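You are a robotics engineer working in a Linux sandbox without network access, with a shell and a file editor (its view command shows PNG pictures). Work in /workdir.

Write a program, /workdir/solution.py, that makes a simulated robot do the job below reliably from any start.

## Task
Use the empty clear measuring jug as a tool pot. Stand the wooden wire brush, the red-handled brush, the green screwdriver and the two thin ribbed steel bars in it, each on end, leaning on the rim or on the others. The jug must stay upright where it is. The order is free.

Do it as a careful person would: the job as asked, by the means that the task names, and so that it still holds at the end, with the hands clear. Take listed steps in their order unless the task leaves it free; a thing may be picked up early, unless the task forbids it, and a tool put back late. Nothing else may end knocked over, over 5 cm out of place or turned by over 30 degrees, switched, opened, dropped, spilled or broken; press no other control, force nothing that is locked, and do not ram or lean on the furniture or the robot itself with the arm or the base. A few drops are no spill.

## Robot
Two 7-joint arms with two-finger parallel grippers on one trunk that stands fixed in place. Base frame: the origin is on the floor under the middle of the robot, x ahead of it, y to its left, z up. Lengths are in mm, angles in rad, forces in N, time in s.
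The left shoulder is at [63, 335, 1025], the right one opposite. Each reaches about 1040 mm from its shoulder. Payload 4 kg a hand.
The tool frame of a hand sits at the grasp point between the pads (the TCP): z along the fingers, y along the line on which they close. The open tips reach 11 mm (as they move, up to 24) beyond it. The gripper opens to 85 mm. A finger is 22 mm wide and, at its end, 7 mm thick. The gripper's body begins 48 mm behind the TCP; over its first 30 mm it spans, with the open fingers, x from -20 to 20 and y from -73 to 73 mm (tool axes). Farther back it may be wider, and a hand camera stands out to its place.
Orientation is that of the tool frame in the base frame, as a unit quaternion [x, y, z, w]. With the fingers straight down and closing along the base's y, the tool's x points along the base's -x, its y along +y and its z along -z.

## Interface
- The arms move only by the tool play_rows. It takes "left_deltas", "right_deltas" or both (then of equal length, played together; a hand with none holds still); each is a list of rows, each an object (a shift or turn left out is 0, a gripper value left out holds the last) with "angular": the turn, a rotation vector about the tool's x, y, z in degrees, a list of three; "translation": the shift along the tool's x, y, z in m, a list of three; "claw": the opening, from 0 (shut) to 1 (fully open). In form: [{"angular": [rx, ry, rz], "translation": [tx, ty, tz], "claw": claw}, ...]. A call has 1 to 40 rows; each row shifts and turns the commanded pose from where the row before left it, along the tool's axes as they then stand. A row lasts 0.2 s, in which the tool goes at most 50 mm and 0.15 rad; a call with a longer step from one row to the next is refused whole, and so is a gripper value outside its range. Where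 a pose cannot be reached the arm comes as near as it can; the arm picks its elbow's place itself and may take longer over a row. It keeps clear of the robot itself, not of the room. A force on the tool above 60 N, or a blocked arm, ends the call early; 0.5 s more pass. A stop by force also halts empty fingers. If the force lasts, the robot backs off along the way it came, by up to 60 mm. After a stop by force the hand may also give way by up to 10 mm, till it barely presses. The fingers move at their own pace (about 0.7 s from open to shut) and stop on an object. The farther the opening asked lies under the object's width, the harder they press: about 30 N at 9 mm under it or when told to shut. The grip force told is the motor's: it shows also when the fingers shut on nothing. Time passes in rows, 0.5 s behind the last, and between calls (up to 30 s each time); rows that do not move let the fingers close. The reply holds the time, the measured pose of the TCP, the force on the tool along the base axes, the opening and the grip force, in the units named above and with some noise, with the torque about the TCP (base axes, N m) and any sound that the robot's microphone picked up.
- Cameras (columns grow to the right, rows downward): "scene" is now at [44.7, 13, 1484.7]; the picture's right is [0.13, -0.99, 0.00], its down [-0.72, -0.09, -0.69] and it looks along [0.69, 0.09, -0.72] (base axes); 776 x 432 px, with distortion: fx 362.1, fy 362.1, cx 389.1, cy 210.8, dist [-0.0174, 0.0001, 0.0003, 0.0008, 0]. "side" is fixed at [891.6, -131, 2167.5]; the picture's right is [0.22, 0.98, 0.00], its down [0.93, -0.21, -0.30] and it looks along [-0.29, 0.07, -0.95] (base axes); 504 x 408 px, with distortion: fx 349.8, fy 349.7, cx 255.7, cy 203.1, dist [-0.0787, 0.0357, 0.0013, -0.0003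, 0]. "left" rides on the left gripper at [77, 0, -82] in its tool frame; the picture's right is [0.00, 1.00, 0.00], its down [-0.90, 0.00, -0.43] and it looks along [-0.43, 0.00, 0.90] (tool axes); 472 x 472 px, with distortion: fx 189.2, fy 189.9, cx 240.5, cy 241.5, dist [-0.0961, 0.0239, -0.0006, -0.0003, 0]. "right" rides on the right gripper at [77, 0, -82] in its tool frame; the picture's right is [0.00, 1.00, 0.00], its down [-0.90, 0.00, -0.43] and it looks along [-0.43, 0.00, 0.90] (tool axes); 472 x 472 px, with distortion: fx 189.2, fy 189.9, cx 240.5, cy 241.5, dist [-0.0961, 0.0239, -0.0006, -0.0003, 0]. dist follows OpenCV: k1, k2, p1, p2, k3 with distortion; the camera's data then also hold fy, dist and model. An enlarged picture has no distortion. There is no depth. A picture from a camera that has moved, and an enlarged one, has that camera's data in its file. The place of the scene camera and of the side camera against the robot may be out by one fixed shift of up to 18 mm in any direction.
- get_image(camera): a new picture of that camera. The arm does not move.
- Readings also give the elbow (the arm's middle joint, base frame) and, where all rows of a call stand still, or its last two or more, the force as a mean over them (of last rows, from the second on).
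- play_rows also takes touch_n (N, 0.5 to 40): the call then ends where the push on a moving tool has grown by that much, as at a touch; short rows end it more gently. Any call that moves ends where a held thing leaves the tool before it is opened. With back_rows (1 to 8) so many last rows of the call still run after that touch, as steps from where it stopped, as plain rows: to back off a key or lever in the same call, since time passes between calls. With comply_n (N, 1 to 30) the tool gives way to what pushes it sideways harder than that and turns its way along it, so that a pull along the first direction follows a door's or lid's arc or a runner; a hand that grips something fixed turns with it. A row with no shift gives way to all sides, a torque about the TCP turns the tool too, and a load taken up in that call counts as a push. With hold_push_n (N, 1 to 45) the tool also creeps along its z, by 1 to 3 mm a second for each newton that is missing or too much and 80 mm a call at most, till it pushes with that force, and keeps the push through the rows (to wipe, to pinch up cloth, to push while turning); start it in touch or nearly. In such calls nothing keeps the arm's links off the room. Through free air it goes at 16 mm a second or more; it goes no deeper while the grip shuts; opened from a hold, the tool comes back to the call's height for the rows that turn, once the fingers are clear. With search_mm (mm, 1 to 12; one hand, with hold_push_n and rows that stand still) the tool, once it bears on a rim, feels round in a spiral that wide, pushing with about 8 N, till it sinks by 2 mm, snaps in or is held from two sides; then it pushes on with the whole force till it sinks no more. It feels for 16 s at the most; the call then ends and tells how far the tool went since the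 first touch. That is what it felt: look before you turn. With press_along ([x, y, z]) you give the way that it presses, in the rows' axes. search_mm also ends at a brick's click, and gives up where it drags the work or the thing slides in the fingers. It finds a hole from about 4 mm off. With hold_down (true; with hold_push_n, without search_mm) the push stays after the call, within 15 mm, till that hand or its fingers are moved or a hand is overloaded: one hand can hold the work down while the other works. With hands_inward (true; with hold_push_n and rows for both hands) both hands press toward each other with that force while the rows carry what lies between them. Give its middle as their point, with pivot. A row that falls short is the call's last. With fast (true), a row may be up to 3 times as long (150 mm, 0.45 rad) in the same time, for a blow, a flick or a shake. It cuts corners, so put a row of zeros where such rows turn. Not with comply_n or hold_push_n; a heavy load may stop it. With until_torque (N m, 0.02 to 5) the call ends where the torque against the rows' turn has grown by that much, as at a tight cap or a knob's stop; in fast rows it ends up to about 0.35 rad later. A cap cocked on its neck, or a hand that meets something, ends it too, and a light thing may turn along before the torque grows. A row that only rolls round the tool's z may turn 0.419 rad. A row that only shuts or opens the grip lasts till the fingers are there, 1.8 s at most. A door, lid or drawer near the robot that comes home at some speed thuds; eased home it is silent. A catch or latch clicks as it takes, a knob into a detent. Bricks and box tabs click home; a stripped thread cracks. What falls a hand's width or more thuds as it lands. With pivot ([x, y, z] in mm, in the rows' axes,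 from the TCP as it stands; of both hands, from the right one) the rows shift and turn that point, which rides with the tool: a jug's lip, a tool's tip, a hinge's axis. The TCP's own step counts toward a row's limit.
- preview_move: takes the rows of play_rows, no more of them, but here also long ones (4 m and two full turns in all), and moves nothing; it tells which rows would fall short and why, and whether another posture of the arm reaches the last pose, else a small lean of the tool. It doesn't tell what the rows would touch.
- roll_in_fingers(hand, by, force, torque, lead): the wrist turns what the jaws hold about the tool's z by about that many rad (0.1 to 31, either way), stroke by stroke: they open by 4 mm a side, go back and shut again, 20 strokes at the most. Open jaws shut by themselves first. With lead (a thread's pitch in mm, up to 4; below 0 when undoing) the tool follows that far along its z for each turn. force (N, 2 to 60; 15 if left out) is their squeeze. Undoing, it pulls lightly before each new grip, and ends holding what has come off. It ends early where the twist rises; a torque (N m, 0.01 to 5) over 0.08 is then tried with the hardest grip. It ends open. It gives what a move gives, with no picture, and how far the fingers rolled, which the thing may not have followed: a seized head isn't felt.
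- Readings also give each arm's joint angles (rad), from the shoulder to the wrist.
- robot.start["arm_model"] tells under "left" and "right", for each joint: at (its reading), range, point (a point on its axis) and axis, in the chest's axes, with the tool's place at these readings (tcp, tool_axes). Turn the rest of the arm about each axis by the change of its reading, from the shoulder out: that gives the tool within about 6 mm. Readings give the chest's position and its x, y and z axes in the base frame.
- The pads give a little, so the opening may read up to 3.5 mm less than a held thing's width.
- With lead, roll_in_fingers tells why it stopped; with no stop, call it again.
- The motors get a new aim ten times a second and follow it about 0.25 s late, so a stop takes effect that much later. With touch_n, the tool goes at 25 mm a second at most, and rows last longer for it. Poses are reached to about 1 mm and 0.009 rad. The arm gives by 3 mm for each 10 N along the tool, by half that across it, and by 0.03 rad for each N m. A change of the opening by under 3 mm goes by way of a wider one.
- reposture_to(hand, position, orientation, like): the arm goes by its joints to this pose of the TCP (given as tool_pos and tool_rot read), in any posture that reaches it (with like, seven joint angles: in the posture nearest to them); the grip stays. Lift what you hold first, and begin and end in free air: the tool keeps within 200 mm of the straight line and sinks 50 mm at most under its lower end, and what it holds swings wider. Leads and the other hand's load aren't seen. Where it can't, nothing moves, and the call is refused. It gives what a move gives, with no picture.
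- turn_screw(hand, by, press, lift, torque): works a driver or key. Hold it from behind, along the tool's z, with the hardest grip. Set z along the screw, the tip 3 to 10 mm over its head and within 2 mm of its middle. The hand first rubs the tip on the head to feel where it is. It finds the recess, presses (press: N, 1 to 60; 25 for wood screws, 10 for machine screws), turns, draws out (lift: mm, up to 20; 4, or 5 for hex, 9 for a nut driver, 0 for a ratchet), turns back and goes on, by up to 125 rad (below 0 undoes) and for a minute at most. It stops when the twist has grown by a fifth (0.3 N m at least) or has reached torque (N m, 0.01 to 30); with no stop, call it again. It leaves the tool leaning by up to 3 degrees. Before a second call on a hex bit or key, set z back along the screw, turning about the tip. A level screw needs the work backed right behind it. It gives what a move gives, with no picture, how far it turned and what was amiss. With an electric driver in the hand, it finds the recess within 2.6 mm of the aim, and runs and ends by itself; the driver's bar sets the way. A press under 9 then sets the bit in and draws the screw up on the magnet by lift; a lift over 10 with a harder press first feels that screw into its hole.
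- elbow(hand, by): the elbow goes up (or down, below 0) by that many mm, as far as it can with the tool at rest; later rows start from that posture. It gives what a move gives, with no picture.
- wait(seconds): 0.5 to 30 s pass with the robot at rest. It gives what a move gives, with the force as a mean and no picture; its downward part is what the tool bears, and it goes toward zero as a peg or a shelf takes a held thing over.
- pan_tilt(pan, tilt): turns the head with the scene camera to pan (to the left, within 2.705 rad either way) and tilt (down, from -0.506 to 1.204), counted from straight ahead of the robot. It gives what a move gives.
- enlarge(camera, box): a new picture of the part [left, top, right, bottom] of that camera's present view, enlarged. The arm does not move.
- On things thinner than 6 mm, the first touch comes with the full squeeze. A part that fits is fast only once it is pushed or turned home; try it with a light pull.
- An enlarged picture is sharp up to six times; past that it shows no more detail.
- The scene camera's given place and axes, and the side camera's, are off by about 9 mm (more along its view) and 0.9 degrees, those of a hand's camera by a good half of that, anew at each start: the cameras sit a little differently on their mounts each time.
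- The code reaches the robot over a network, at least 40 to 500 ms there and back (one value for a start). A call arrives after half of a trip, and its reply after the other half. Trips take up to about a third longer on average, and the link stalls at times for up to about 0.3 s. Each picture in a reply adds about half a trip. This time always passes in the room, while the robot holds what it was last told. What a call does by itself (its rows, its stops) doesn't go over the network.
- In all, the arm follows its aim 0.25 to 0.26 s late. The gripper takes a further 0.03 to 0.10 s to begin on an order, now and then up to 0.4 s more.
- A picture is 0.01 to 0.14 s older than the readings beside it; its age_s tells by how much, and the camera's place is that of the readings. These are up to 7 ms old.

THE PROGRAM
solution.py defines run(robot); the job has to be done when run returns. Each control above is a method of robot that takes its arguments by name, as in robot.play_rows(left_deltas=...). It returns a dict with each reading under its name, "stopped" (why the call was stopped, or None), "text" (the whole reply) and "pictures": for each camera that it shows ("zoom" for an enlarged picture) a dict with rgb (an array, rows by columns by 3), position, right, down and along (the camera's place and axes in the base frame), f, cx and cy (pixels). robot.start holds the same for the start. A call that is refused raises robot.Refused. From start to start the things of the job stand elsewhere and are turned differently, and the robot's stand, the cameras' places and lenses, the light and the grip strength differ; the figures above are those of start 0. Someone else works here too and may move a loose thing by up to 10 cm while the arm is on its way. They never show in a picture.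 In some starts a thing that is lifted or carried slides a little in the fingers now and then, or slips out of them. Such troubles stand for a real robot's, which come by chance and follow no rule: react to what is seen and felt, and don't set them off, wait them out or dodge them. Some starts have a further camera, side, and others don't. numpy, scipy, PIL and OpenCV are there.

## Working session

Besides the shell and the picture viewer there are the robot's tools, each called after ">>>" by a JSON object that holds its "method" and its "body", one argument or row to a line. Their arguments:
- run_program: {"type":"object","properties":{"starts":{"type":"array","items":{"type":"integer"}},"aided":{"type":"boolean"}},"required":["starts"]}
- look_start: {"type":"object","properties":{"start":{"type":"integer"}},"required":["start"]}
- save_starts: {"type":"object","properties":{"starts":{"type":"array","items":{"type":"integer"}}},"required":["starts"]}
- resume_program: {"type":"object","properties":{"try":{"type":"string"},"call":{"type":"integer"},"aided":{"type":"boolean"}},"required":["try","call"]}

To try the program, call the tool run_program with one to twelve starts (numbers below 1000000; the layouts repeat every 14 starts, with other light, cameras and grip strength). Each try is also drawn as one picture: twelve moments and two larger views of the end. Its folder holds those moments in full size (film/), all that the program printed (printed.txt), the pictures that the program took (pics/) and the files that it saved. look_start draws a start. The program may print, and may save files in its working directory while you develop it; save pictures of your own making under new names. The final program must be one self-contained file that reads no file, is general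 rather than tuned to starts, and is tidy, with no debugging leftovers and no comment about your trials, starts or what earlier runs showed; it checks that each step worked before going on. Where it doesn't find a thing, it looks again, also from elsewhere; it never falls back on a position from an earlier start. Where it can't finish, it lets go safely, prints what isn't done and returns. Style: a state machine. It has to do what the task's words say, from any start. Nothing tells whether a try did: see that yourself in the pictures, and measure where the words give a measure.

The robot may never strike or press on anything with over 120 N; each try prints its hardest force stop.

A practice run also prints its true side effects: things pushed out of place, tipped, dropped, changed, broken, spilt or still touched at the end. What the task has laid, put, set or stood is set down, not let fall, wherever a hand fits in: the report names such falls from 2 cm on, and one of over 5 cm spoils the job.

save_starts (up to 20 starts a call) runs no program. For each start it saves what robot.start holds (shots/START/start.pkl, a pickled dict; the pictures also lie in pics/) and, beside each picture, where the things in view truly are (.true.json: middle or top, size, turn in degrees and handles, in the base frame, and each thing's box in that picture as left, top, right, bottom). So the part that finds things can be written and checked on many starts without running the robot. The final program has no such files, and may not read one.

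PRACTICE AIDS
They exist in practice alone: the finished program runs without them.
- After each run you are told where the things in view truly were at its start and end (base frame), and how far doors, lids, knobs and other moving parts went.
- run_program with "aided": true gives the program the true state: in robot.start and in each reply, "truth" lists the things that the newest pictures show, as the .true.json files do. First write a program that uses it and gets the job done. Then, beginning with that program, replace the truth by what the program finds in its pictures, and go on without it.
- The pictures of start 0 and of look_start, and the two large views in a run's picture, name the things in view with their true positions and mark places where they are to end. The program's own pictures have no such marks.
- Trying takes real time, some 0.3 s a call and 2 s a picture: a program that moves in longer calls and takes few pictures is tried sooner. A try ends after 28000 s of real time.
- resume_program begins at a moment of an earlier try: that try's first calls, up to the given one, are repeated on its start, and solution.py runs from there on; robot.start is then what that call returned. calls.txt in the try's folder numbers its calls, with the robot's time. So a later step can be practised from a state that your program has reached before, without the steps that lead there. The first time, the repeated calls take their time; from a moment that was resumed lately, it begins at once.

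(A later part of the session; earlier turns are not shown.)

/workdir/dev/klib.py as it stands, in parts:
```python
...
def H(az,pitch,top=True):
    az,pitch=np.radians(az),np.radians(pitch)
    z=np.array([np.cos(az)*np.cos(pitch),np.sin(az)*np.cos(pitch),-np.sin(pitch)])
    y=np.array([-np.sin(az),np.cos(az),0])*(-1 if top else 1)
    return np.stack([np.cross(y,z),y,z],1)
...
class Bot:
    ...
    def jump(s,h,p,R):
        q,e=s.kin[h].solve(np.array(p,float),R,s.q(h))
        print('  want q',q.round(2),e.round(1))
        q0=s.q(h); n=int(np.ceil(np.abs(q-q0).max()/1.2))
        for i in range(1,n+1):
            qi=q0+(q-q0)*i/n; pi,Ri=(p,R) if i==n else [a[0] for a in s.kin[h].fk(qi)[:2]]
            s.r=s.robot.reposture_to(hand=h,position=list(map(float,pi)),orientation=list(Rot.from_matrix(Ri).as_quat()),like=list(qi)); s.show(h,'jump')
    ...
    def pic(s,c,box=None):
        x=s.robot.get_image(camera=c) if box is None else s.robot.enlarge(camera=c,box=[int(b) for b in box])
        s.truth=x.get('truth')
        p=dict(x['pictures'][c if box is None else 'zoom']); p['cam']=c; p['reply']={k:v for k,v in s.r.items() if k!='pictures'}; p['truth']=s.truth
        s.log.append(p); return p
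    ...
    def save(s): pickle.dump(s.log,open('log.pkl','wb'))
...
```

View /workdir/pics/a.png

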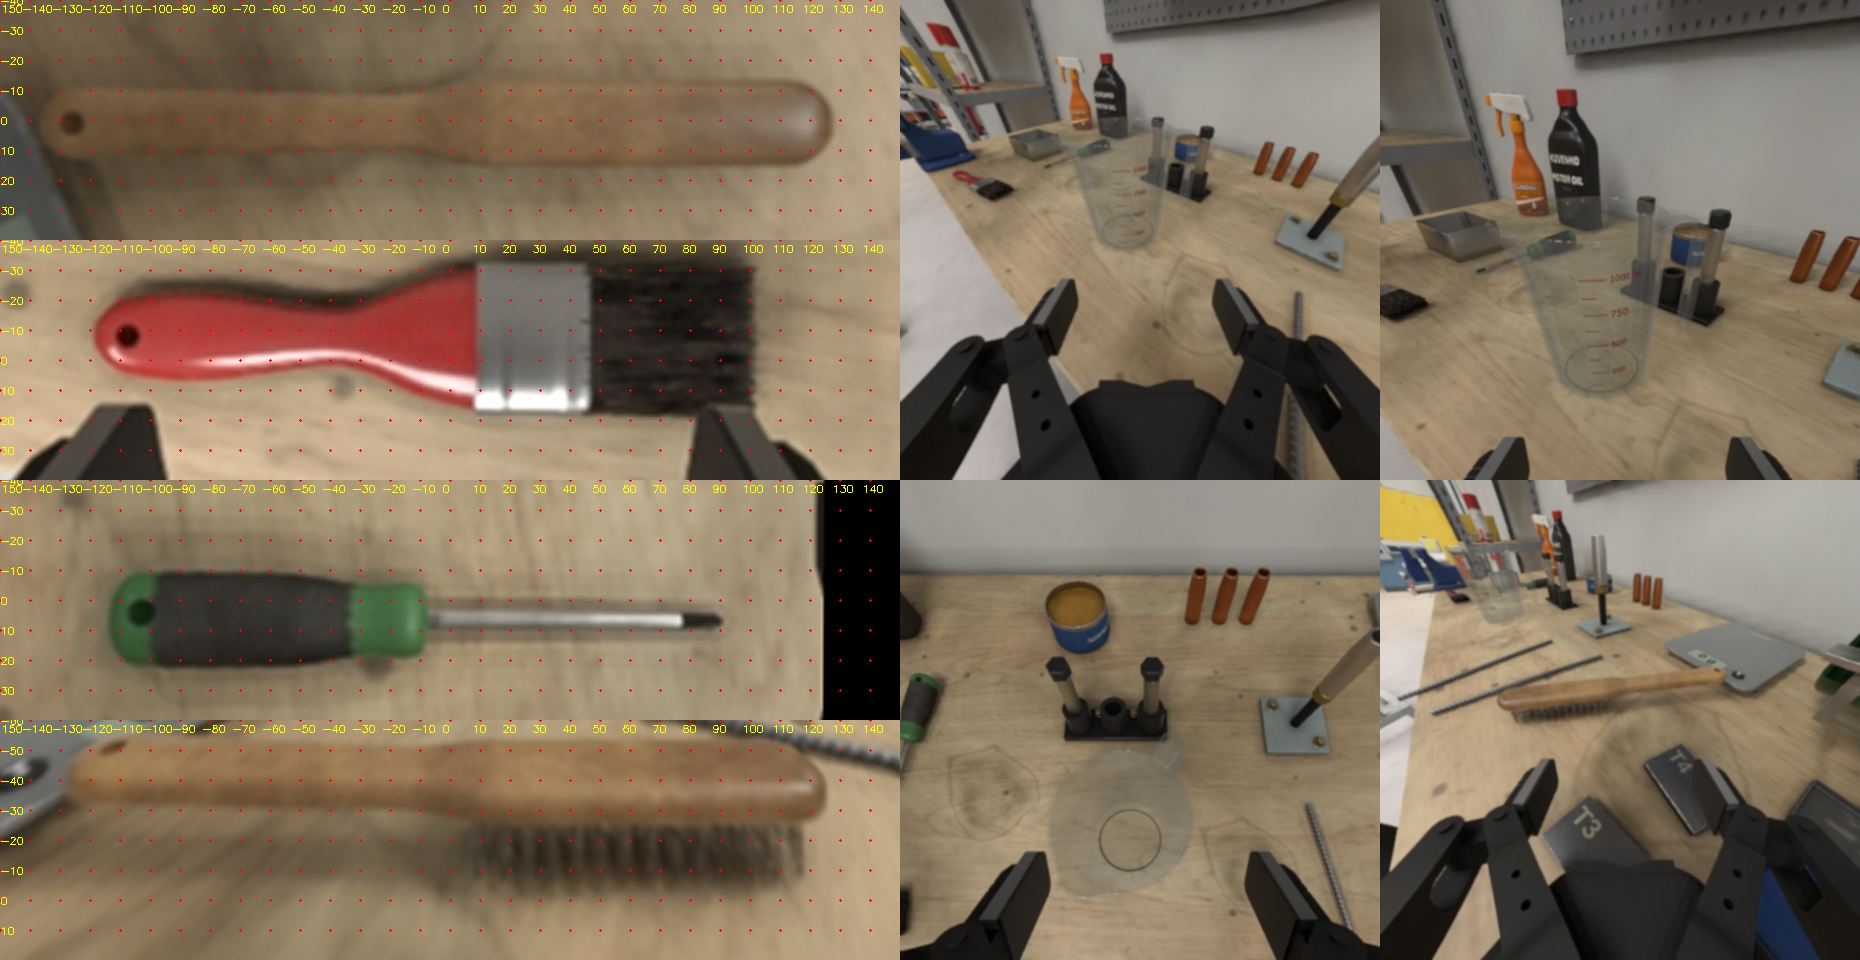

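```bash
cd /workdir; cat > solution.py <<'E'
import sys; sys.path.insert(0,'/workdir/dev')
from klib import *
def run(robot):
    b=Bot(robot)
    try: go(b)
    finally: b.save()
def go(b):
    for c in('left','right'):
        p=dict(b.robot.start['pictures'][c]); p['cam']=c; p['reply']={k:v for k,v in b.r.items() if k!='pictures'}; p['truth']=b.truth; b.log.append(p)
    b.r=b.robot.pan_tilt(pan=0,tilt=0.7)
    for h,s in(('left',1),('right',-1)):
        for p,az,pitch in(((530,110,1200),-10,65),((660,330,1200),-60,48),((560,500,1200),20,68)):
            b.jump(h,[p[0],s*p[1],p[2]],H(s*az,pitch))
            b.pic(h); b.pic(h,[86,20,386,320])
    c=b.pic('scene')
    for y in(380,20,-340):
        P=np.array([[x,y+dy,z] for x,z in((500,900),(1000,900),(800,1100)) for dy in(-190,190)])
        d=P-c['position']; u=c['cx']+c['f']*(d@c['right'])/(d@c['along']); v=c['cy']+c['f']*(d@c['down'])/(d@c['along'])
        b.pic('scene',[max(u.min(),0),v.min(),min(u.max(),776),v.max()])
E
```

```text
(no output)
```

>>> {"method": "run_program", "body": {
  "starts": [0,1,2,3,4,5,6,7,8,9,10,11],
  "aided": true
}}

```text
start 0: the program ran to its end; ended at 50 s after 30 calls; force stops 0; side effects: none; picture: runs/008_start0/film.png
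truly, at the start (base frame, mm): wire brush middle [728.0, -376.0, 920.0], turned 155.0 degrees; measuring jug middle [716.0, 77.0, 972.0], turned 2.0 degrees; grease brush middle [573.0, 475.0, 908.0], turned -80.0 degrees; cross screwdriver middle [817.0, 412.0, 915.0], turned 173.0 degrees; ribbed cross bar middle [649.0, -255.0, 904.0], turned 178.0 degrees; ribbed cross bar middle [603.0, -165.0, 904.0], turned 10.0 degrees
truly, at the end (base frame, mm): wire brush middle [728.0, -376.0, 920.0], turned 155.0 degrees; measuring jug middle [716.0, 77.0, 972.0], turned 2.0 degrees; grease brush middle [573.0, 475.0, 908.0], turned -80.0 degrees; cross screwdriver middle [817.0, 412.0, 915.0], turned 173.0 degrees; ribbed cross bar middle [649.0, -255.0, 904.0], turned 178.0 degrees; ribbed cross bar middle [603.0, -165.0, 904.0], turned 10.0 degrees; steel test coupon middle [628.0, -500.0, 905.0], turned -80.0 degrees; steel test coupon middle [718.0, -500.0, 905.0], turned -97.0 degrees; rebar offcut middle [735.0, 560.0, 912.0], turned -93.0 degrees; vice jaw middle [508.0, 760.0, 970.0], slid to -0.0 (shut 0.0, open 80.0); rebar offcut middle [757.0, 560.0, 912.0], turned -91.0 degrees; offcut tin middle [768.0, 560.0, 925.0], turned -90.0 degrees; ink pad middle [748.0, -625.0, 908.0], turned -90.0 degrees; rebar offcut middle [779.0, 560.0, 912.0], turned -89.0 degrees; weld check card middle [598.0, -720.0, 900.0], turned -86.0 degrees; rebar offcut middle [801.0, 560.0, 912.0], turned -87.0 degrees
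truly, parts that move: left workbench drawer slides from 0 (shut) to 415 (open) mm: 0 at the start, 0 to 0 on the way, 0 at the end; vice jaw slides from 0 (shut) to 80 (open) mm: -0 at the start, -0 to -0 on the way, -0 at the end; vice screw bar turns from 0 (shut) to 200 (open) degrees: -0 at the start, -0 to -0 on the way, -0 at the end; parts scale tare button slides from 0 (shut) to 2 (open) mm: -0 at the start, -0 to -0 on the way, -0 at the end
  want q [ 0.52  0.2   0.    1.23  0.15  1.3  -0.36] 0.0
jump t=5.0 left p=[407.4, 136.2, 1217.8] F=[-0.1, 0.1, 0.0] T=[0.03, 0.0, -0.01] w=85.2 g=0.1 q=[0.565, 0.122, 0.028, 1.185, 0.045, 1.696, 1.613] stop=None {}
jump t=8.7 left p=[471.1, 122.1, 1206.4] F=[0.0, -0.6, 0.1] T=[0.02, 0.0, 0.01] w=85.2 g=0.1 q=[0.553, 0.164, 0.031, 1.203, 0.087, 1.503, 0.634] stop=None {}
jump t=12.4 left p=[530.3, 110.3, 1200.0] F=[-1.0, -0.4, 0.5] T=[-0.03, -0.01, 0.01] w=85.2 g=0.0 q=[0.557, 0.199, 0.052, 1.232, 0.129, 1.3, -0.346] stop=None {}
  want q [-0.35  0.54  0.    0.89 -0.72  1.56  1.35] 0.0
jump t=16.4 left p=[598.6, 195.1, 1176.3] F=[0.8, 0.4, 0.1] T=[0.01, -0.01, -0.04] w=85.2 g=0.0 q=[0.089, 0.37, 0.002, 1.059, -0.284, 1.429, 0.494] stop=None {}
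jump t=19.7 left p=[660.5, 329.9, 1199.6] F=[0.3, 0.2, 0.3] T=[0.02, -0.04, -0.02] w=85.2 g=0.0 q=[-0.377, 0.543, -0.063, 0.887, -0.684, 1.545, 1.333] stop=None {}
  want q [-0.32  0.25  0.    1.15  0.01  1.36 -0.02] 0.0
jump t=23.2 left p=[616.6, 409.2, 1183.6] F=[0.0, 0.1, -0.3] T=[0.0, 0.0, -0.01] w=85.2 g=0.1 q=[-0.342, 0.394, -0.014, 1.018, -0.347, 1.457, 0.665] stop=None {}
jump t=26.1 left p=[560.0, 499.9, 1199.9] F=[0.3, -1.0, 0.5] T=[0.01, 0.04, -0.04] w=85.2 g=0.2 q=[-0.318, 0.246, 0.01, 1.154, 0.007, 1.36, -0.023] stop=None {}
  want q [ 0.52  0.2   0.    1.24  0.15  1.3  -0.36] 0.0
jump t=30.6 right p=[492.2, -395.3, 1211.4] F=[-0.1, 0.5, -0.9] T=[0.01, -0.06, 0.0] w=85.1 g=0.0 q=[-0.017, 0.164, 0.093, 1.169, 0.07, 1.607, -1.381] stop=None {}
jump t=34.4 right p=[529.8, -109.7, 1200.0] F=[0.2, 0.7, 0.4] T=[0.04, 0.02, 0.01] w=85.1 g=0.1 q=[0.499, 0.199, -0.028, 1.232, 0.155, 1.3, -0.358] stop=None {}
  want q [-0.35  0.54  0.    0.89 -0.72  1.56  1.35] 0.0
jump t=38.4 right p=[597.8, -196.4, 1176.0] F=[-0.2, -0.2, 0.0] T=[0.01, -0.01, 0.01] w=85.1 g=0.0 q=[0.068, 0.372, -0.028, 1.058, -0.272, 1.431, 0.489] stop=None {}
jump t=41.7 right p=[659.7, -329.7, 1199.9] F=[-0.4, 0.6, -0.8] T=[-0.02, 0.02, 0.0] w=85.1 g=0.1 q=[-0.36, 0.539, -0.026, 0.888, -0.702, 1.553, 1.335] stop=None {}
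  want q [-0.33  0.25  0.    1.15  0.01  1.36 -0.02] 0.0
jump t=45.2 right p=[615.7, -409.7, 1184.2] F=[0.0, 0.2, -0.5] T=[-0.03, -0.03, 0.02] w=85.1 g=0.2 q=[-0.347, 0.391, -0.016, 1.021, -0.351, 1.456, 0.663] stop=None {}
jump t=48.0 right p=[559.5, -500.0, 1200.2] F=[0.1, 1.0, 0.4] T=[0.03, 0.02, 0.01] w=85.1 g=0.1 q=[-0.29, 0.244, 0.051, 1.154, -0.007, 1.36, -0.01] stop=None {}

start 1: the program ran to its end; ended at 65 s after 31 calls; force stops 0; side effects: none; picture: runs/008_start1/film.png
truly, at the start (base frame, mm): wire brush middle [657.0, -339.0, 920.0], turned -161.0 degrees; measuring jug middle [572.0, 6.0, 972.0], turned 140.0 degrees; grease brush middle [616.0, 473.0, 908.0], turned 102.0 degrees; cross screwdriver middle [810.0, 248.0, 915.0], turned 4.0 degrees; ribbed cross bar middle [697.0, -234.0, 904.0], turned 168.0 degrees; ribbed cross bar middle [656.0, -158.0, 904.0], turned 170.0 degrees
truly, at the end (base frame, mm): wire brush middle [657.0, -339.0, 920.0], turned -161.0 degrees; measuring jug middle [572.0, 6.0, 972.0], turned 140.0 degrees; grease brush middle [616.0, 473.0, 908.0], turned 102.0 degrees; cross screwdriver middle [810.0, 248.0, 915.0], turned 4.0 degrees; ribbed cross bar middle [697.0, -234.0, 904.0], turned 168.0 degrees; ribbed cross bar middle [656.0, -158.0, 904.0], turned 170.0 degrees; steel test coupon middle [628.0, -500.0, 905.0], turned -80.0 degrees; steel test coupon middle [718.0, -500.0, 905.0], turned -97.0 degrees; rebar offcut middle [735.0, 560.0, 912.0], turned -93.0 degrees; vice jaw middle [508.0, 760.0, 970.0], slid to -0.0 (shut 0.0, open 80.0); rebar offcut middle [757.0, 560.0, 912.0], turned -91.0 degrees; offcut tin middle [768.0, 560.0, 925.0], turned -90.0 degrees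; ink pad middle [748.0, -625.0, 908.0], turned -90.0 degrees; rebar offcut middle [779.0, 560.0, 912.0], turned -89.0 degrees; weld check card middle [598.0, -720.0, 900.0], turned -86.0 degrees; rebar offcut middle [801.0, 560.0, 912.0], turned -87.0 degrees
truly, parts that move: left workbench drawer slides from 0 (shut) to 415 (open) mm: 0 at the start, 0 to 0 on the way, 0 at the end; vice jaw slides from 0 (shut) to 80 (open) mm: -0 at the start, -0 to -0 on the way, -0 at the end; vice screw bar turns from 0 (shut) to 200 (open) degrees: -0 at the start, -0 to -0 on the way, -0 at the end; parts scale tare button slides from 0 (shut) to 2 (open) mm: -0 at the start, -0 to -0 on the way, -0 at the end
01, 0.02, -0.01] w=85.0 g=0.1 q=[0.578, 0.12, 0.047, 1.187, 0.04, 1.696, 1.618] stop=None {}
jump t=9.5 left p=[469.8, 123.6, 1206.7] F=[0.1, 0.0, 0.6] T=[0.03, 0.0, 0.01] w=85.0 g=0.0 q=[0.559, 0.155, 0.037, 1.215, 0.091, 1.492, 0.634] stop=None {}
jump t=13.5 left p=[530.2, 110.2, 1200.0] F=[-0.1, -0.2, -0.4] T=[0.02, -0.02, 0.0] w=85.0 g=0.0 q=[0.515, 0.201, -0.007, 1.23, 0.152, 1.304, -0.351] stop=None {}
  want q [-0.35  0.54  0.    0.89 -0.72  1.56  1.35] 0.0
jump t=18.6 left p=[597.8, 196.9, 1175.8] F=[-0.6, 0.2, 0.1] T=[-0.02, 0.02, -0.03] w=85.0 g=0.0 q=[0.082, 0.372, -0.003, 1.058, -0.284, 1.435, 0.494] stop=None {}
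jump t=22.2 left p=[660.4, 329.8, 1199.5] F=[-0.2, -0.2, 0.7] T=[0.0, 0.0, 0.01] w=85.0 g=0.1 q=[-0.365, 0.543, -0.037, 0.885, -0.696, 1.553, 1.332] stop=None {}
  want q [-0.32  0.25  0.    1.15  0.01  1.36 -0.02] 0.0
jump t=26.8 left p=[616.6, 410.1, 1183.6] F=[-0.8, -0.9, 0.3] T=[0.02, 0.01, 0.02] w=85.0 g=0.1 q=[-0.342, 0.394, -0.01, 1.019, -0.349, 1.456, 0.66] stop=None {}
jump t=30.0 left p=[559.9, 499.9, 1199.9] F=[-0.4, -0.6, -0.2] T=[0.03, 0.0, 0.01] w=85.0 g=0.1 q=[-0.281, 0.244, 0.063, 1.155, -0.014, 1.356, -0.005] stop=None {}
  want q [ 0.52  0.2   0.    1.23  0.15  1.3  -0.36] 0.0
jump t=35.5 right p=[414.6, -116.4, 1218.2] F=[0.3, 0.5, -0.3] T=[0.03, 0.03, -0.03] w=85.4 g=0.0 q=[0.529, 0.168, -0.061, 1.129, 0.061, 1.71, 1.569] stop=None {}
jump t=39.5 right p=[473.2, -111.3, 1206.0] F=[-0.9, -0.3, 0.1] T=[0.0, 0.0, -0.02] w=85.4 g=0.1 q=[0.534, 0.182, -0.023, 1.185, 0.108, 1.503, 0.602] stop=None {}
jump t=43.4 right p=[529.7, -110.2, 1200.0] F=[0.1, -0.5, -1.1] T=[0.0, 0.0, 0.03] w=85.4 g=0.0 q=[0.536, 0.199, 0.024, 1.234, 0.138, 1.302, -0.349] stop=None {}
  want q [-0.35  0.54  0.    0.89 -0.72  1.56  1.35] 0.0
jump t=48.4 right p=[597.8, -195.7, 1175.2] F=[-0.5, 0.5, 0.2] T=[0.03, 0.02, -0.01] w=85.4 g=0.0 q=[0.075, 0.368, -0.023, 1.065, -0.272, 1.424, 0.487] stop=None {}
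jump t=52.0 right p=[659.6, -329.8, 1200.0] F=[0.2, -0.7, -0.1] T=[0.01, -0.01, -0.03] w=85.4 g=0.0 q=[-0.374, 0.545, -0.051, 0.883, -0.691, 1.555, 1.332] stop=None {}
  want q [-0.32  0.25  0.    1.15  0.01  1.36 -0.02] 0.0
jump t=56.7 right p=[616.0, -409.1, 1183.2] F=[0.3, -0.5, 1.5] T=[-0.03, -0.01, -0.02] w=85.4 g=0.1 q=[-0.33, 0.394, 0.007, 1.018, -0.354, 1.461, 0.663] stop=None {}
jump t=59.8 right p=[559.9, -500.3, 1200.6] F=[0.1, 0.2, -0.2] T=[0.0, -0.03, -0.02] w=85.4 g=0.0 q=[-0.311, 0.248, 0.023, 1.145, 0.0, 1.367, -0.017] stop=None {}

start 2: the program ran to its end; ended at 48 s after 31 calls; force stops 0; side effects: none; picture: runs/008_start2/film.png
truly, at the start (base frame, mm): wire brush middle [589.0, -485.0, 920.0], turned -79.0 degrees; measuring jug middle [713.0, 125.0, 972.0], turned 170.0 degrees; grease brush middle [681.0, 442.0, 908.0], turned -62.0 degrees; cross screwdriver middle [710.0, 276.0, 915.0], turned 165.0 degrees; ribbed cross bar middle [754.0, -309.0, 904.0], turned 121.0 degrees; ribbed cross bar middle [677.0, -109.0, 904.0], turned 175.0 degrees
truly, at the end (base frame, mm): wire brush middle [589.0, -485.0, 920.0], turned -79.0 degrees; measuring jug middle [713.0, 125.0, 972.0], turned 170.0 degrees; grease brush middle [681.0, 442.0, 908.0], turned -62.0 degrees; cross screwdriver middle [710.0, 276.0, 915.0], turned 165.0 degrees; ribbed cross bar middle [754.0, -309.0, 904.0], turned 121.0 degrees; ribbed cross bar middle [677.0, -109.0, 904.0], turned 175.0 degrees; steel test coupon middle [678.0, -500.0, 905.0], turned -80.0 degrees; vice jaw middle [558.0, 760.0, 970.0], slid to -0.0 (shut 0.0, open 80.0); steel test coupon middle [768.0, -500.0, 905.0], turned -97.0 degrees; rebar offcut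 middle [785.0, 560.0, 912.0], turned -93.0 degrees; vice screw bar middle [483.0, 760.0, 946.0], turned to -0.0 degrees (shut 0.0, open 200.0); weld check card middle [648.0, -720.0, 900.0], turned -86.0 degrees; rebar offcut middle [807.0, 560.0, 912.0], turned -91.0 degrees; ink pad middle [798.0, -625.0, 908.0], turned -90.0 degrees; offcut tin middle [818.0, 560.0, 925.0], turned -90.0 degrees; rebar offcut middle [829.0, 560.0, 912.0], turned -89.0 degrees
truly, parts that move: left workbench drawer slides from 0 (shut) to 415 (open) mm: 0 at the start, 0 to 0 on the way, 0 at the end; vice jaw slides from 0 (shut) to 80 (open) mm: -0 at the start, -0 to -0 on the way, -0 at the end; vice screw bar turns from 0 (shut) to 200 (open) degrees: -0 at the start, -0 to -0 on the way, -0 at the end; parts scale tare button slides from 0 (shut) to 2 (open) mm: -0 at the start, -0 to -0 on the way, -0 at the end
0.01, 0.03, 0.03] w=85.3 g=0.1 q=[0.586, 0.188, -0.01, 1.105, 0.052, 1.716, 1.552] stop=None {}
jump t=8.1 left p=[475.3, 105.6, 1205.9] F=[0.7, 0.1, 0.2] T=[0.0, 0.01, -0.01] w=85.3 g=0.0 q=[0.576, 0.19, 0.028, 1.173, 0.089, 1.503, 0.604] stop=None {}
jump t=11.6 left p=[529.6, 109.7, 1199.5] F=[0.3, 0.5, 0.2] T=[0.0, -0.06, -0.02] w=85.3 g=0.0 q=[0.536, 0.197, 0.017, 1.237, 0.147, 1.297, -0.353] stop=None {}
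  want q [-0.35  0.54  0.    0.89 -0.72  1.56  1.35] 0.0
jump t=15.0 left p=[597.5, 195.1, 1175.3] F=[-0.4, -0.7, 0.4] T=[-0.01, -0.02, 0.02] w=85.3 g=0.1 q=[0.075, 0.372, -0.028, 1.059, -0.265, 1.429, 0.482] stop=None {}
jump t=18.2 left p=[659.9, 330.0, 1200.3] F=[-0.1, -0.4, -0.6] T=[-0.01, 0.02, -0.01] w=85.3 g=0.1 q=[-0.375, 0.543, -0.056, 0.887, -0.688, 1.55, 1.33] stop=None {}
  want q [-0.32  0.25  0.    1.15  0.01  1.36 -0.02] 0.0
jump t=21.2 left p=[616.3, 409.4, 1183.1] F=[0.4, -0.5, -0.1] T=[0.04, 0.02, 0.01] w=85.3 g=0.1 q=[-0.332, 0.391, 0.003, 1.025, -0.354, 1.454, 0.663] stop=None {}
jump t=23.9 left p=[559.7, 500.3, 1199.8] F=[0.0, 0.0, 0.4] T=[-0.04, -0.02, 0.0] w=85.3 g=0.0 q=[-0.311, 0.248, 0.021, 1.148, 0.003, 1.365, -0.019] stop=None {}
  want q [ 0.52  0.2   0.    1.23  0.15  1.3  -0.36] 0.0
jump t=27.7 right p=[407.9, -137.4, 1218.0] F=[0.2, 0.0, 0.8] T=[-0.02, 0.04, 0.02] w=85.3 g=0.0 q=[0.581, 0.122, 0.047, 1.185, 0.045, 1.696, 1.613] stop=None {}
jump t=31.3 right p=[471.0, -123.3, 1206.6] F=[0.0, -0.2, -0.9] T=[0.02, 0.01, 0.0] w=85.3 g=0.0 q=[0.557, 0.162, 0.037, 1.204, 0.089, 1.503, 0.635] stop=None {}
jump t=34.9 right p=[529.9, -109.8, 1200.0] F=[0.8, 0.3, -0.7] T=[0.04, 0.01, -0.01] w=85.3 g=0.0 q=[0.525, 0.199, 0.002, 1.232, 0.152, 1.302, -0.363] stop=None {}
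  want q [-0.35  0.54  0.    0.89 -0.72  1.56  1.35] 0.0
jump t=38.2 right p=[597.4, -195.3, 1176.0] F=[-0.8, 0.3, -0.2] T=[0.0, 0.01, -0.03] w=85.3 g=0.0 q=[0.065, 0.368, -0.042, 1.063, -0.26, 1.424, 0.473] stop=None {}
jump t=41.5 right p=[660.4, -330.1, 1199.9] F=[-0.1, 0.5, 0.2] T=[0.01, -0.01, -0.02] w=85.3 g=0.0 q=[-0.37, 0.546, -0.045, 0.881, -0.695, 1.555, 1.337] stop=None {}
  want q [-0.32  0.25  0.    1.15  0.01  1.36 -0.02] 0.0
jump t=44.4 right p=[616.5, -409.7, 1183.2] F=[0.2, 0.6, -0.8] T=[-0.02, 0.0, 0.0] w=85.3 g=0.1 q=[-0.351, 0.394, -0.028, 1.019, -0.34, 1.454, 0.658] stop=None {}
jump t=47.1 right p=[559.7, -499.8, 1200.1] F=[1.1, -0.4, -0.3] T=[0.0, 0.06, -0.01] w=85.3 g=0.0 q=[-0.311, 0.246, 0.024, 1.15, -0.002, 1.363, -0.017] stop=None {}

start 3: the program ran to its end; ended at 50 s after 31 calls; force stops 0; side effects: none; picture: runs/008_start3/film.png
truly, at the start (base frame, mm): wire brush middle [669.0, -465.0, 920.0], turned -178.0 degrees; measuring jug middle [696.0, 44.0, 972.0], turned 35.0 degrees; grease brush middle [694.0, 316.0, 908.0], turned 84.0 degrees; cross screwdriver middle [813.0, 310.0, 915.0], turned 93.0 degrees; ribbed cross bar middle [721.0, -390.0, 904.0], turned -177.0 degrees; ribbed cross bar middle [668.0, -114.0, 904.0], turned -163.0 degrees
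truly, at the end (base frame, mm): wire brush middle [669.0, -465.0, 920.0], turned -178.0 degrees; measuring jug middle [696.0, 44.0, 972.0], turned 35.0 degrees; grease brush middle [694.0, 316.0, 908.0], turned 84.0 degrees; cross screwdriver middle [813.0, 310.0, 915.0], turned 93.0 degrees; ribbed cross bar middle [721.0, -390.0, 904.0], turned -177.0 degrees; ribbed cross bar middle [668.0, -114.0, 904.0], turned -163.0 degrees; vice jaw middle [558.0, 710.0, 970.0], slid to -0.0 (shut 0.0, open 80.0); steel test coupon middle [678.0, -550.0, 905.0], turned -80.0 degrees; vice screw bar middle [483.0, 710.0, 946.0], turned to -0.0 degrees (shut 0.0, open 200.0); steel test coupon middle [768.0, -550.0, 905.0], turned -97.0 degrees; rebar offcut middle [785.0, 510.0, 912.0], turned -93.0 degrees; rebar offcut middle [807.0, 510.0, 912.0], turned -91.0 degrees; offcut tin middle [818.0, 510.0, 925.0], turned -90.0 degrees; rebar offcut middle [829.0, 510.0, 912.0], turned -89.0 degrees; ink pad middle [798.0, -675.0, 908.0], turned -90.0 degrees; rebar offcut middle [851.0, 510.0, 912.0], turned -87.0 degrees
truly, parts that move: left workbench drawer slides from 0 (shut) to 415 (open) mm: 0 at the start, 0 to 0 on the way, 0 at the end; vice jaw slides from 0 (shut) to 80 (open) mm: -0 at the start, -0 to -0 on the way, -0 at the end; vice screw bar turns from 0 (shut) to 200 (open) degrees: -0 at the start, -0 to -0 on the way, -0 at the end
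.01] w=85.1 g=0.0 q=[0.539, 0.141, -0.021, 1.161, 0.056, 1.705, 1.59] stop=None {}
jump t=8.4 left p=[471.6, 118.8, 1206.0] F=[0.8, 0.1, -0.1] T=[-0.01, -0.02, 0.01] w=85.1 g=0.2 q=[0.538, 0.169, -0.002, 1.199, 0.099, 1.501, 0.616] stop=None {}
jump t=12.0 left p=[530.1, 110.1, 1200.0] F=[0.2, 1.2, 0.0] T=[-0.04, -0.01, 0.0] w=85.1 g=0.1 q=[0.546, 0.197, 0.035, 1.236, 0.138, 1.297, -0.349] stop=None {}
  want q [-0.35  0.54  0.    0.89 -0.72  1.56  1.35] 0.0
jump t=15.6 left p=[598.5, 195.6, 1176.3] F=[-0.5, 0.7, -0.2] T=[0.04, -0.01, -0.02] w=85.1 g=0.2 q=[0.08, 0.372, -0.01, 1.056, -0.279, 1.431, 0.489] stop=None {}
jump t=18.8 left p=[660.1, 330.0, 1200.6] F=[-0.1, 0.1, -1.0] T=[-0.01, 0.01, -0.02] w=85.1 g=0.0 q=[-0.374, 0.548, -0.058, 0.874, -0.684, 1.559, 1.328] stop=None {}
  want q [-0.33  0.25  0.    1.15  0.01  1.36 -0.02] 0.0
jump t=21.9 left p=[616.4, 408.8, 1183.6] F=[0.3, 0.2, 0.6] T=[-0.01, 0.02, -0.02] w=85.1 g=0.2 q=[-0.342, 0.398, -0.014, 1.012, -0.347, 1.463, 0.654] stop=None {}
jump t=24.6 left p=[560.1, 500.4, 1199.7] F=[-0.4, 0.0, -0.2] T=[-0.01, -0.01, 0.01] w=85.1 g=0.1 q=[-0.284, 0.246, 0.058, 1.154, -0.009, 1.361, -0.01] stop=None {}
  want q [ 0.52  0.2   0.    1.24  0.15  1.3  -0.36] 0.0
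jump t=28.6 right p=[411.4, -126.5, 1218.4] F=[-0.2, 1.2, -0.1] T=[0.03, -0.05, 0.05] w=85.1 g=0.2 q=[0.569, 0.141, 0.014, 1.161, 0.045, 1.698, 1.595] stop=None {}
jump t=32.2 right p=[471.8, -117.0, 1206.5] F=[0.8, -0.1, 0.3] T=[-0.03, -0.02, 0.02] w=85.1 g=0.0 q=[0.56, 0.171, 0.028, 1.196, 0.091, 1.501, 0.625] stop=None {}
jump t=35.8 right p=[530.2, -110.4, 1200.8] F=[-0.2, 0.5, 0.4] T=[0.03, 0.02, 0.03] w=85.1 g=0.1 q=[0.531, 0.199, 0.016, 1.232, 0.143, 1.3, -0.351] stop=None {}
  want q [-0.35  0.54  0.    0.89 -0.72  1.56  1.35] 0.0
jump t=39.4 right p=[598.3, -196.1, 1176.1] F=[-0.7, -0.8, 0.9] T=[-0.01, 0.04, 0.01] w=85.1 g=0.3 q=[0.066, 0.372, -0.031, 1.058, -0.271, 1.429, 0.487] stop=None {}
jump t=42.7 right p=[659.9, -330.0, 1199.6] F=[0.3, -0.6, 0.0] T=[-0.01, -0.01, -0.01] w=85.1 g=0.0 q=[-0.368, 0.541, -0.042, 0.89, -0.696, 1.552, 1.34] stop=None {}
  want q [-0.33  0.25  0.    1.15  0.01  1.36 -0.02] 0.0
jump t=45.8 right p=[616.1, -409.3, 1183.4] F=[-1.0, -0.5, 0.4] T=[0.0, 0.01, -0.01] w=85.1 g=0.1 q=[-0.342, 0.393, -0.012, 1.021, -0.347, 1.456, 0.661] stop=None {}
jump t=48.6 right p=[559.7, -499.8, 1200.7] F=[0.7, -1.3, -0.4] T=[0.01, 0.05, -0.03] w=85.1 g=0.1 q=[-0.314, 0.246, 0.012, 1.148, 0.01, 1.363, -0.024] stop=None {}

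start 4: the program ran to its end; ended at 45 s after 30 calls; force stops 0; side effects: none; picture: runs/008_start4/film.png
truly, at the start (base frame, mm): wire brush middle [651.0, -405.0, 920.0], turned 165.0 degrees; measuring jug middle [785.0, -27.0, 972.0], turned -101.0 degrees; grease brush middle [682.0, 349.0, 908.0], turned -23.0 degrees; cross screwdriver middle [605.0, 8.0, 915.0], turned -101.0 degrees; ribbed cross bar middle [638.0, -271.0, 904.0], turned 170.0 degrees; ribbed cross bar middle [680.0, 3.0, 904.0], turned -94.0 degrees
truly, at the end (base frame, mm): wire brush middle [651.0, -405.0, 920.0], turned 165.0 degrees; measuring jug middle [785.0, -27.0, 972.0], turned -101.0 degrees; grease brush middle [682.0, 349.0, 908.0], turned -23.0 degrees; cross screwdriver middle [605.0, 8.0, 915.0], turned -101.0 degrees; ribbed cross bar middle [638.0, -271.0, 904.0], turned 170.0 degrees; ribbed cross bar middle [680.0, 3.0, 904.0], turned -94.0 degrees; vice jaw middle [558.0, 710.0, 970.0], slid to -0.0 (shut 0.0, open 80.0); steel test coupon middle [678.0, -550.0, 905.0], turned -80.0 degrees; vice screw bar middle [483.0, 710.0, 946.0], turned to -0.0 degrees (shut 0.0, open 200.0); steel test coupon middle [768.0, -550.0, 905.0], turned -97.0 degrees; rebar offcut middle [785.0, 510.0, 912.0], turned -93.0 degrees; rebar offcut middle [807.0, 510.0, 912.0], turned -91.0 degrees; offcut tin middle [818.0, 510.0, 925.0], turned -90.0 degrees; rebar offcut middle [829.0, 510.0, 912.0], turned -89.0 degrees; ink pad middle [798.0, -675.0, 908.0], turned -90.0 degrees; rebar offcut middle [851.0, 510.0, 912.0], turned -87.0 degrees
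truly, parts that move: left workbench drawer slides from 0 (shut) to 415 (open) mm: 0 at the start, 0 to 0 on the way, 0 at the end; vice jaw slides from 0 (shut) to 80 (open) mm: -0 at the start, -0 to -0 on the way, -0 at the end; vice screw bar turns from 0 (shut) to 200 (open) degrees: -0 at the start, -0 to -0 on the way, -0 at the end
  want q [ 0.52  0.2   0.    1.23  0.15  1.3  -0.36] 0.0
jump t=4.7 left p=[416.4, 109.2, 1217.7] F=[-0.6, -0.4, -0.3] T=[0.02, 0.01, -0.02] w=85.6 g=0.0 q=[0.518, 0.178, -0.087, 1.121, 0.061, 1.703, 1.55] stop=None {}
jump t=8.2 left p=[474.7, 107.3, 1205.5] F=[1.0, -0.8, 0.8] T=[0.0, 0.01, -0.01] w=85.6 g=0.0 q=[0.525, 0.19, -0.037, 1.175, 0.105, 1.506, 0.602] stop=None {}
jump t=11.7 left p=[530.2, 110.4, 1200.1] F=[-0.3, -0.5, -0.2] T=[0.02, -0.02, 0.02] w=85.6 g=0.1 q=[0.522, 0.199, 0.007, 1.232, 0.143, 1.302, -0.349] stop=None {}
  want q [-0.35  0.54  0.    0.89 -0.72  1.56  1.35] 0.0
jump t=15.2 left p=[598.2, 195.6, 1175.5] F=[0.1, 0.5, -0.3] T=[-0.01, -0.01, -0.01] w=85.6 g=0.1 q=[0.059, 0.374, -0.042, 1.058, -0.271, 1.429, 0.487] stop=None {}
jump t=18.5 left p=[660.2, 329.9, 1200.1] F=[1.0, 0.9, 0.2] T=[0.01, 0.0, 0.03] w=85.6 g=0.0 q=[-0.372, 0.541, -0.051, 0.888, -0.689, 1.548, 1.335] stop=None {}
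  want q [-0.33  0.25  0.    1.15  0.01  1.36 -0.02] 0.0
jump t=21.5 left p=[616.2, 409.2, 1183.9] F=[-0.1, 0.3, 0.1] T=[0.01, 0.01, -0.02] w=85.6 g=0.1 q=[-0.344, 0.393, -0.021, 1.018, -0.339, 1.456, 0.653] stop=None {}
jump t=24.3 left p=[559.9, 499.4, 1200.2] F=[-1.1, 0.3, 0.6] T=[0.0, 0.06, 0.02] w=85.6 g=0.0 q=[-0.305, 0.244, 0.026, 1.152, 0.002, 1.36, -0.021] stop=None {}
  want q [ 0.52  0.2   0.    1.23  0.15  1.3  -0.36] 0.0
jump t=28.1 right p=[487.3, -420.2, 1211.4] F=[0.0, -0.3, -0.3] T=[-0.01, 0.01, 0.0] w=84.9 g=0.2 q=[-0.105, 0.161, 0.059, 1.175, 0.073, 1.602, -1.325] stop=None {}
jump t=31.7 right p=[529.9, -109.7, 1200.0] F=[0.2, 0.3, 0.0] T=[0.0, 0.0, 0.03] w=84.9 g=0.0 q=[0.494, 0.197, -0.04, 1.236, 0.166, 1.297, -0.372] stop=None {}
  want q [-0.35  0.54  0.    0.89 -0.72  1.56  1.35] 0.0
jump t=35.2 right p=[596.9, -196.7, 1176.1] F=[-0.1, -0.2, 0.2] T=[0.02, 0.01, 0.03] w=84.9 g=0.0 q=[0.061, 0.37, -0.042, 1.061, -0.264, 1.428, 0.48] stop=None {}
jump t=38.4 right p=[660.6, -330.2, 1200.3] F=[0.6, 0.8, 0.6] T=[-0.01, -0.01, 0.02] w=84.9 g=0.1 q=[-0.363, 0.546, -0.03, 0.88, -0.7, 1.559, 1.332] stop=None {}
  want q [-0.32  0.25  0.    1.15  0.01  1.36 -0.02] 0.0
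jump t=41.5 right p=[616.1, -410.3, 1183.1] F=[0.1, 0.7, 0.0] T=[-0.01, 0.01, -0.02] w=84.9 g=0.2 q=[-0.326, 0.396, 0.017, 1.014, -0.361, 1.466, 0.663] stop=None {}
jump t=44.2 right p=[560.0, -500.0, 1199.4] F=[-0.6, -0.6, -1.3] T=[0.02, -0.03, 0.0] w=84.9 g=0.0 q=[-0.29, 0.244, 0.051, 1.155, -0.007, 1.358, -0.014] stop=None {}

start 5: the program ran to its end; ended at 59 s after 31 calls; force stops 0; side effects: none; picture: runs/008_start5/film.png
truly, at the start (base frame, mm): wire brush middle [665.0, -380.0, 920.0], turned -2.0 degrees; measuring jug middle [663.0, 1.0, 972.0], turned 124.0 degrees; grease brush middle [584.0, 255.0, 908.0], turned 94.0 degrees; cross screwdriver middle [821.0, 279.0, 915.0], turned 137.0 degrees; ribbed cross bar middle [738.0, -168.0, 904.0], turned 168.0 degrees; ribbed cross bar middle [700.0, -120.0, 904.0], turned 0.0 degrees
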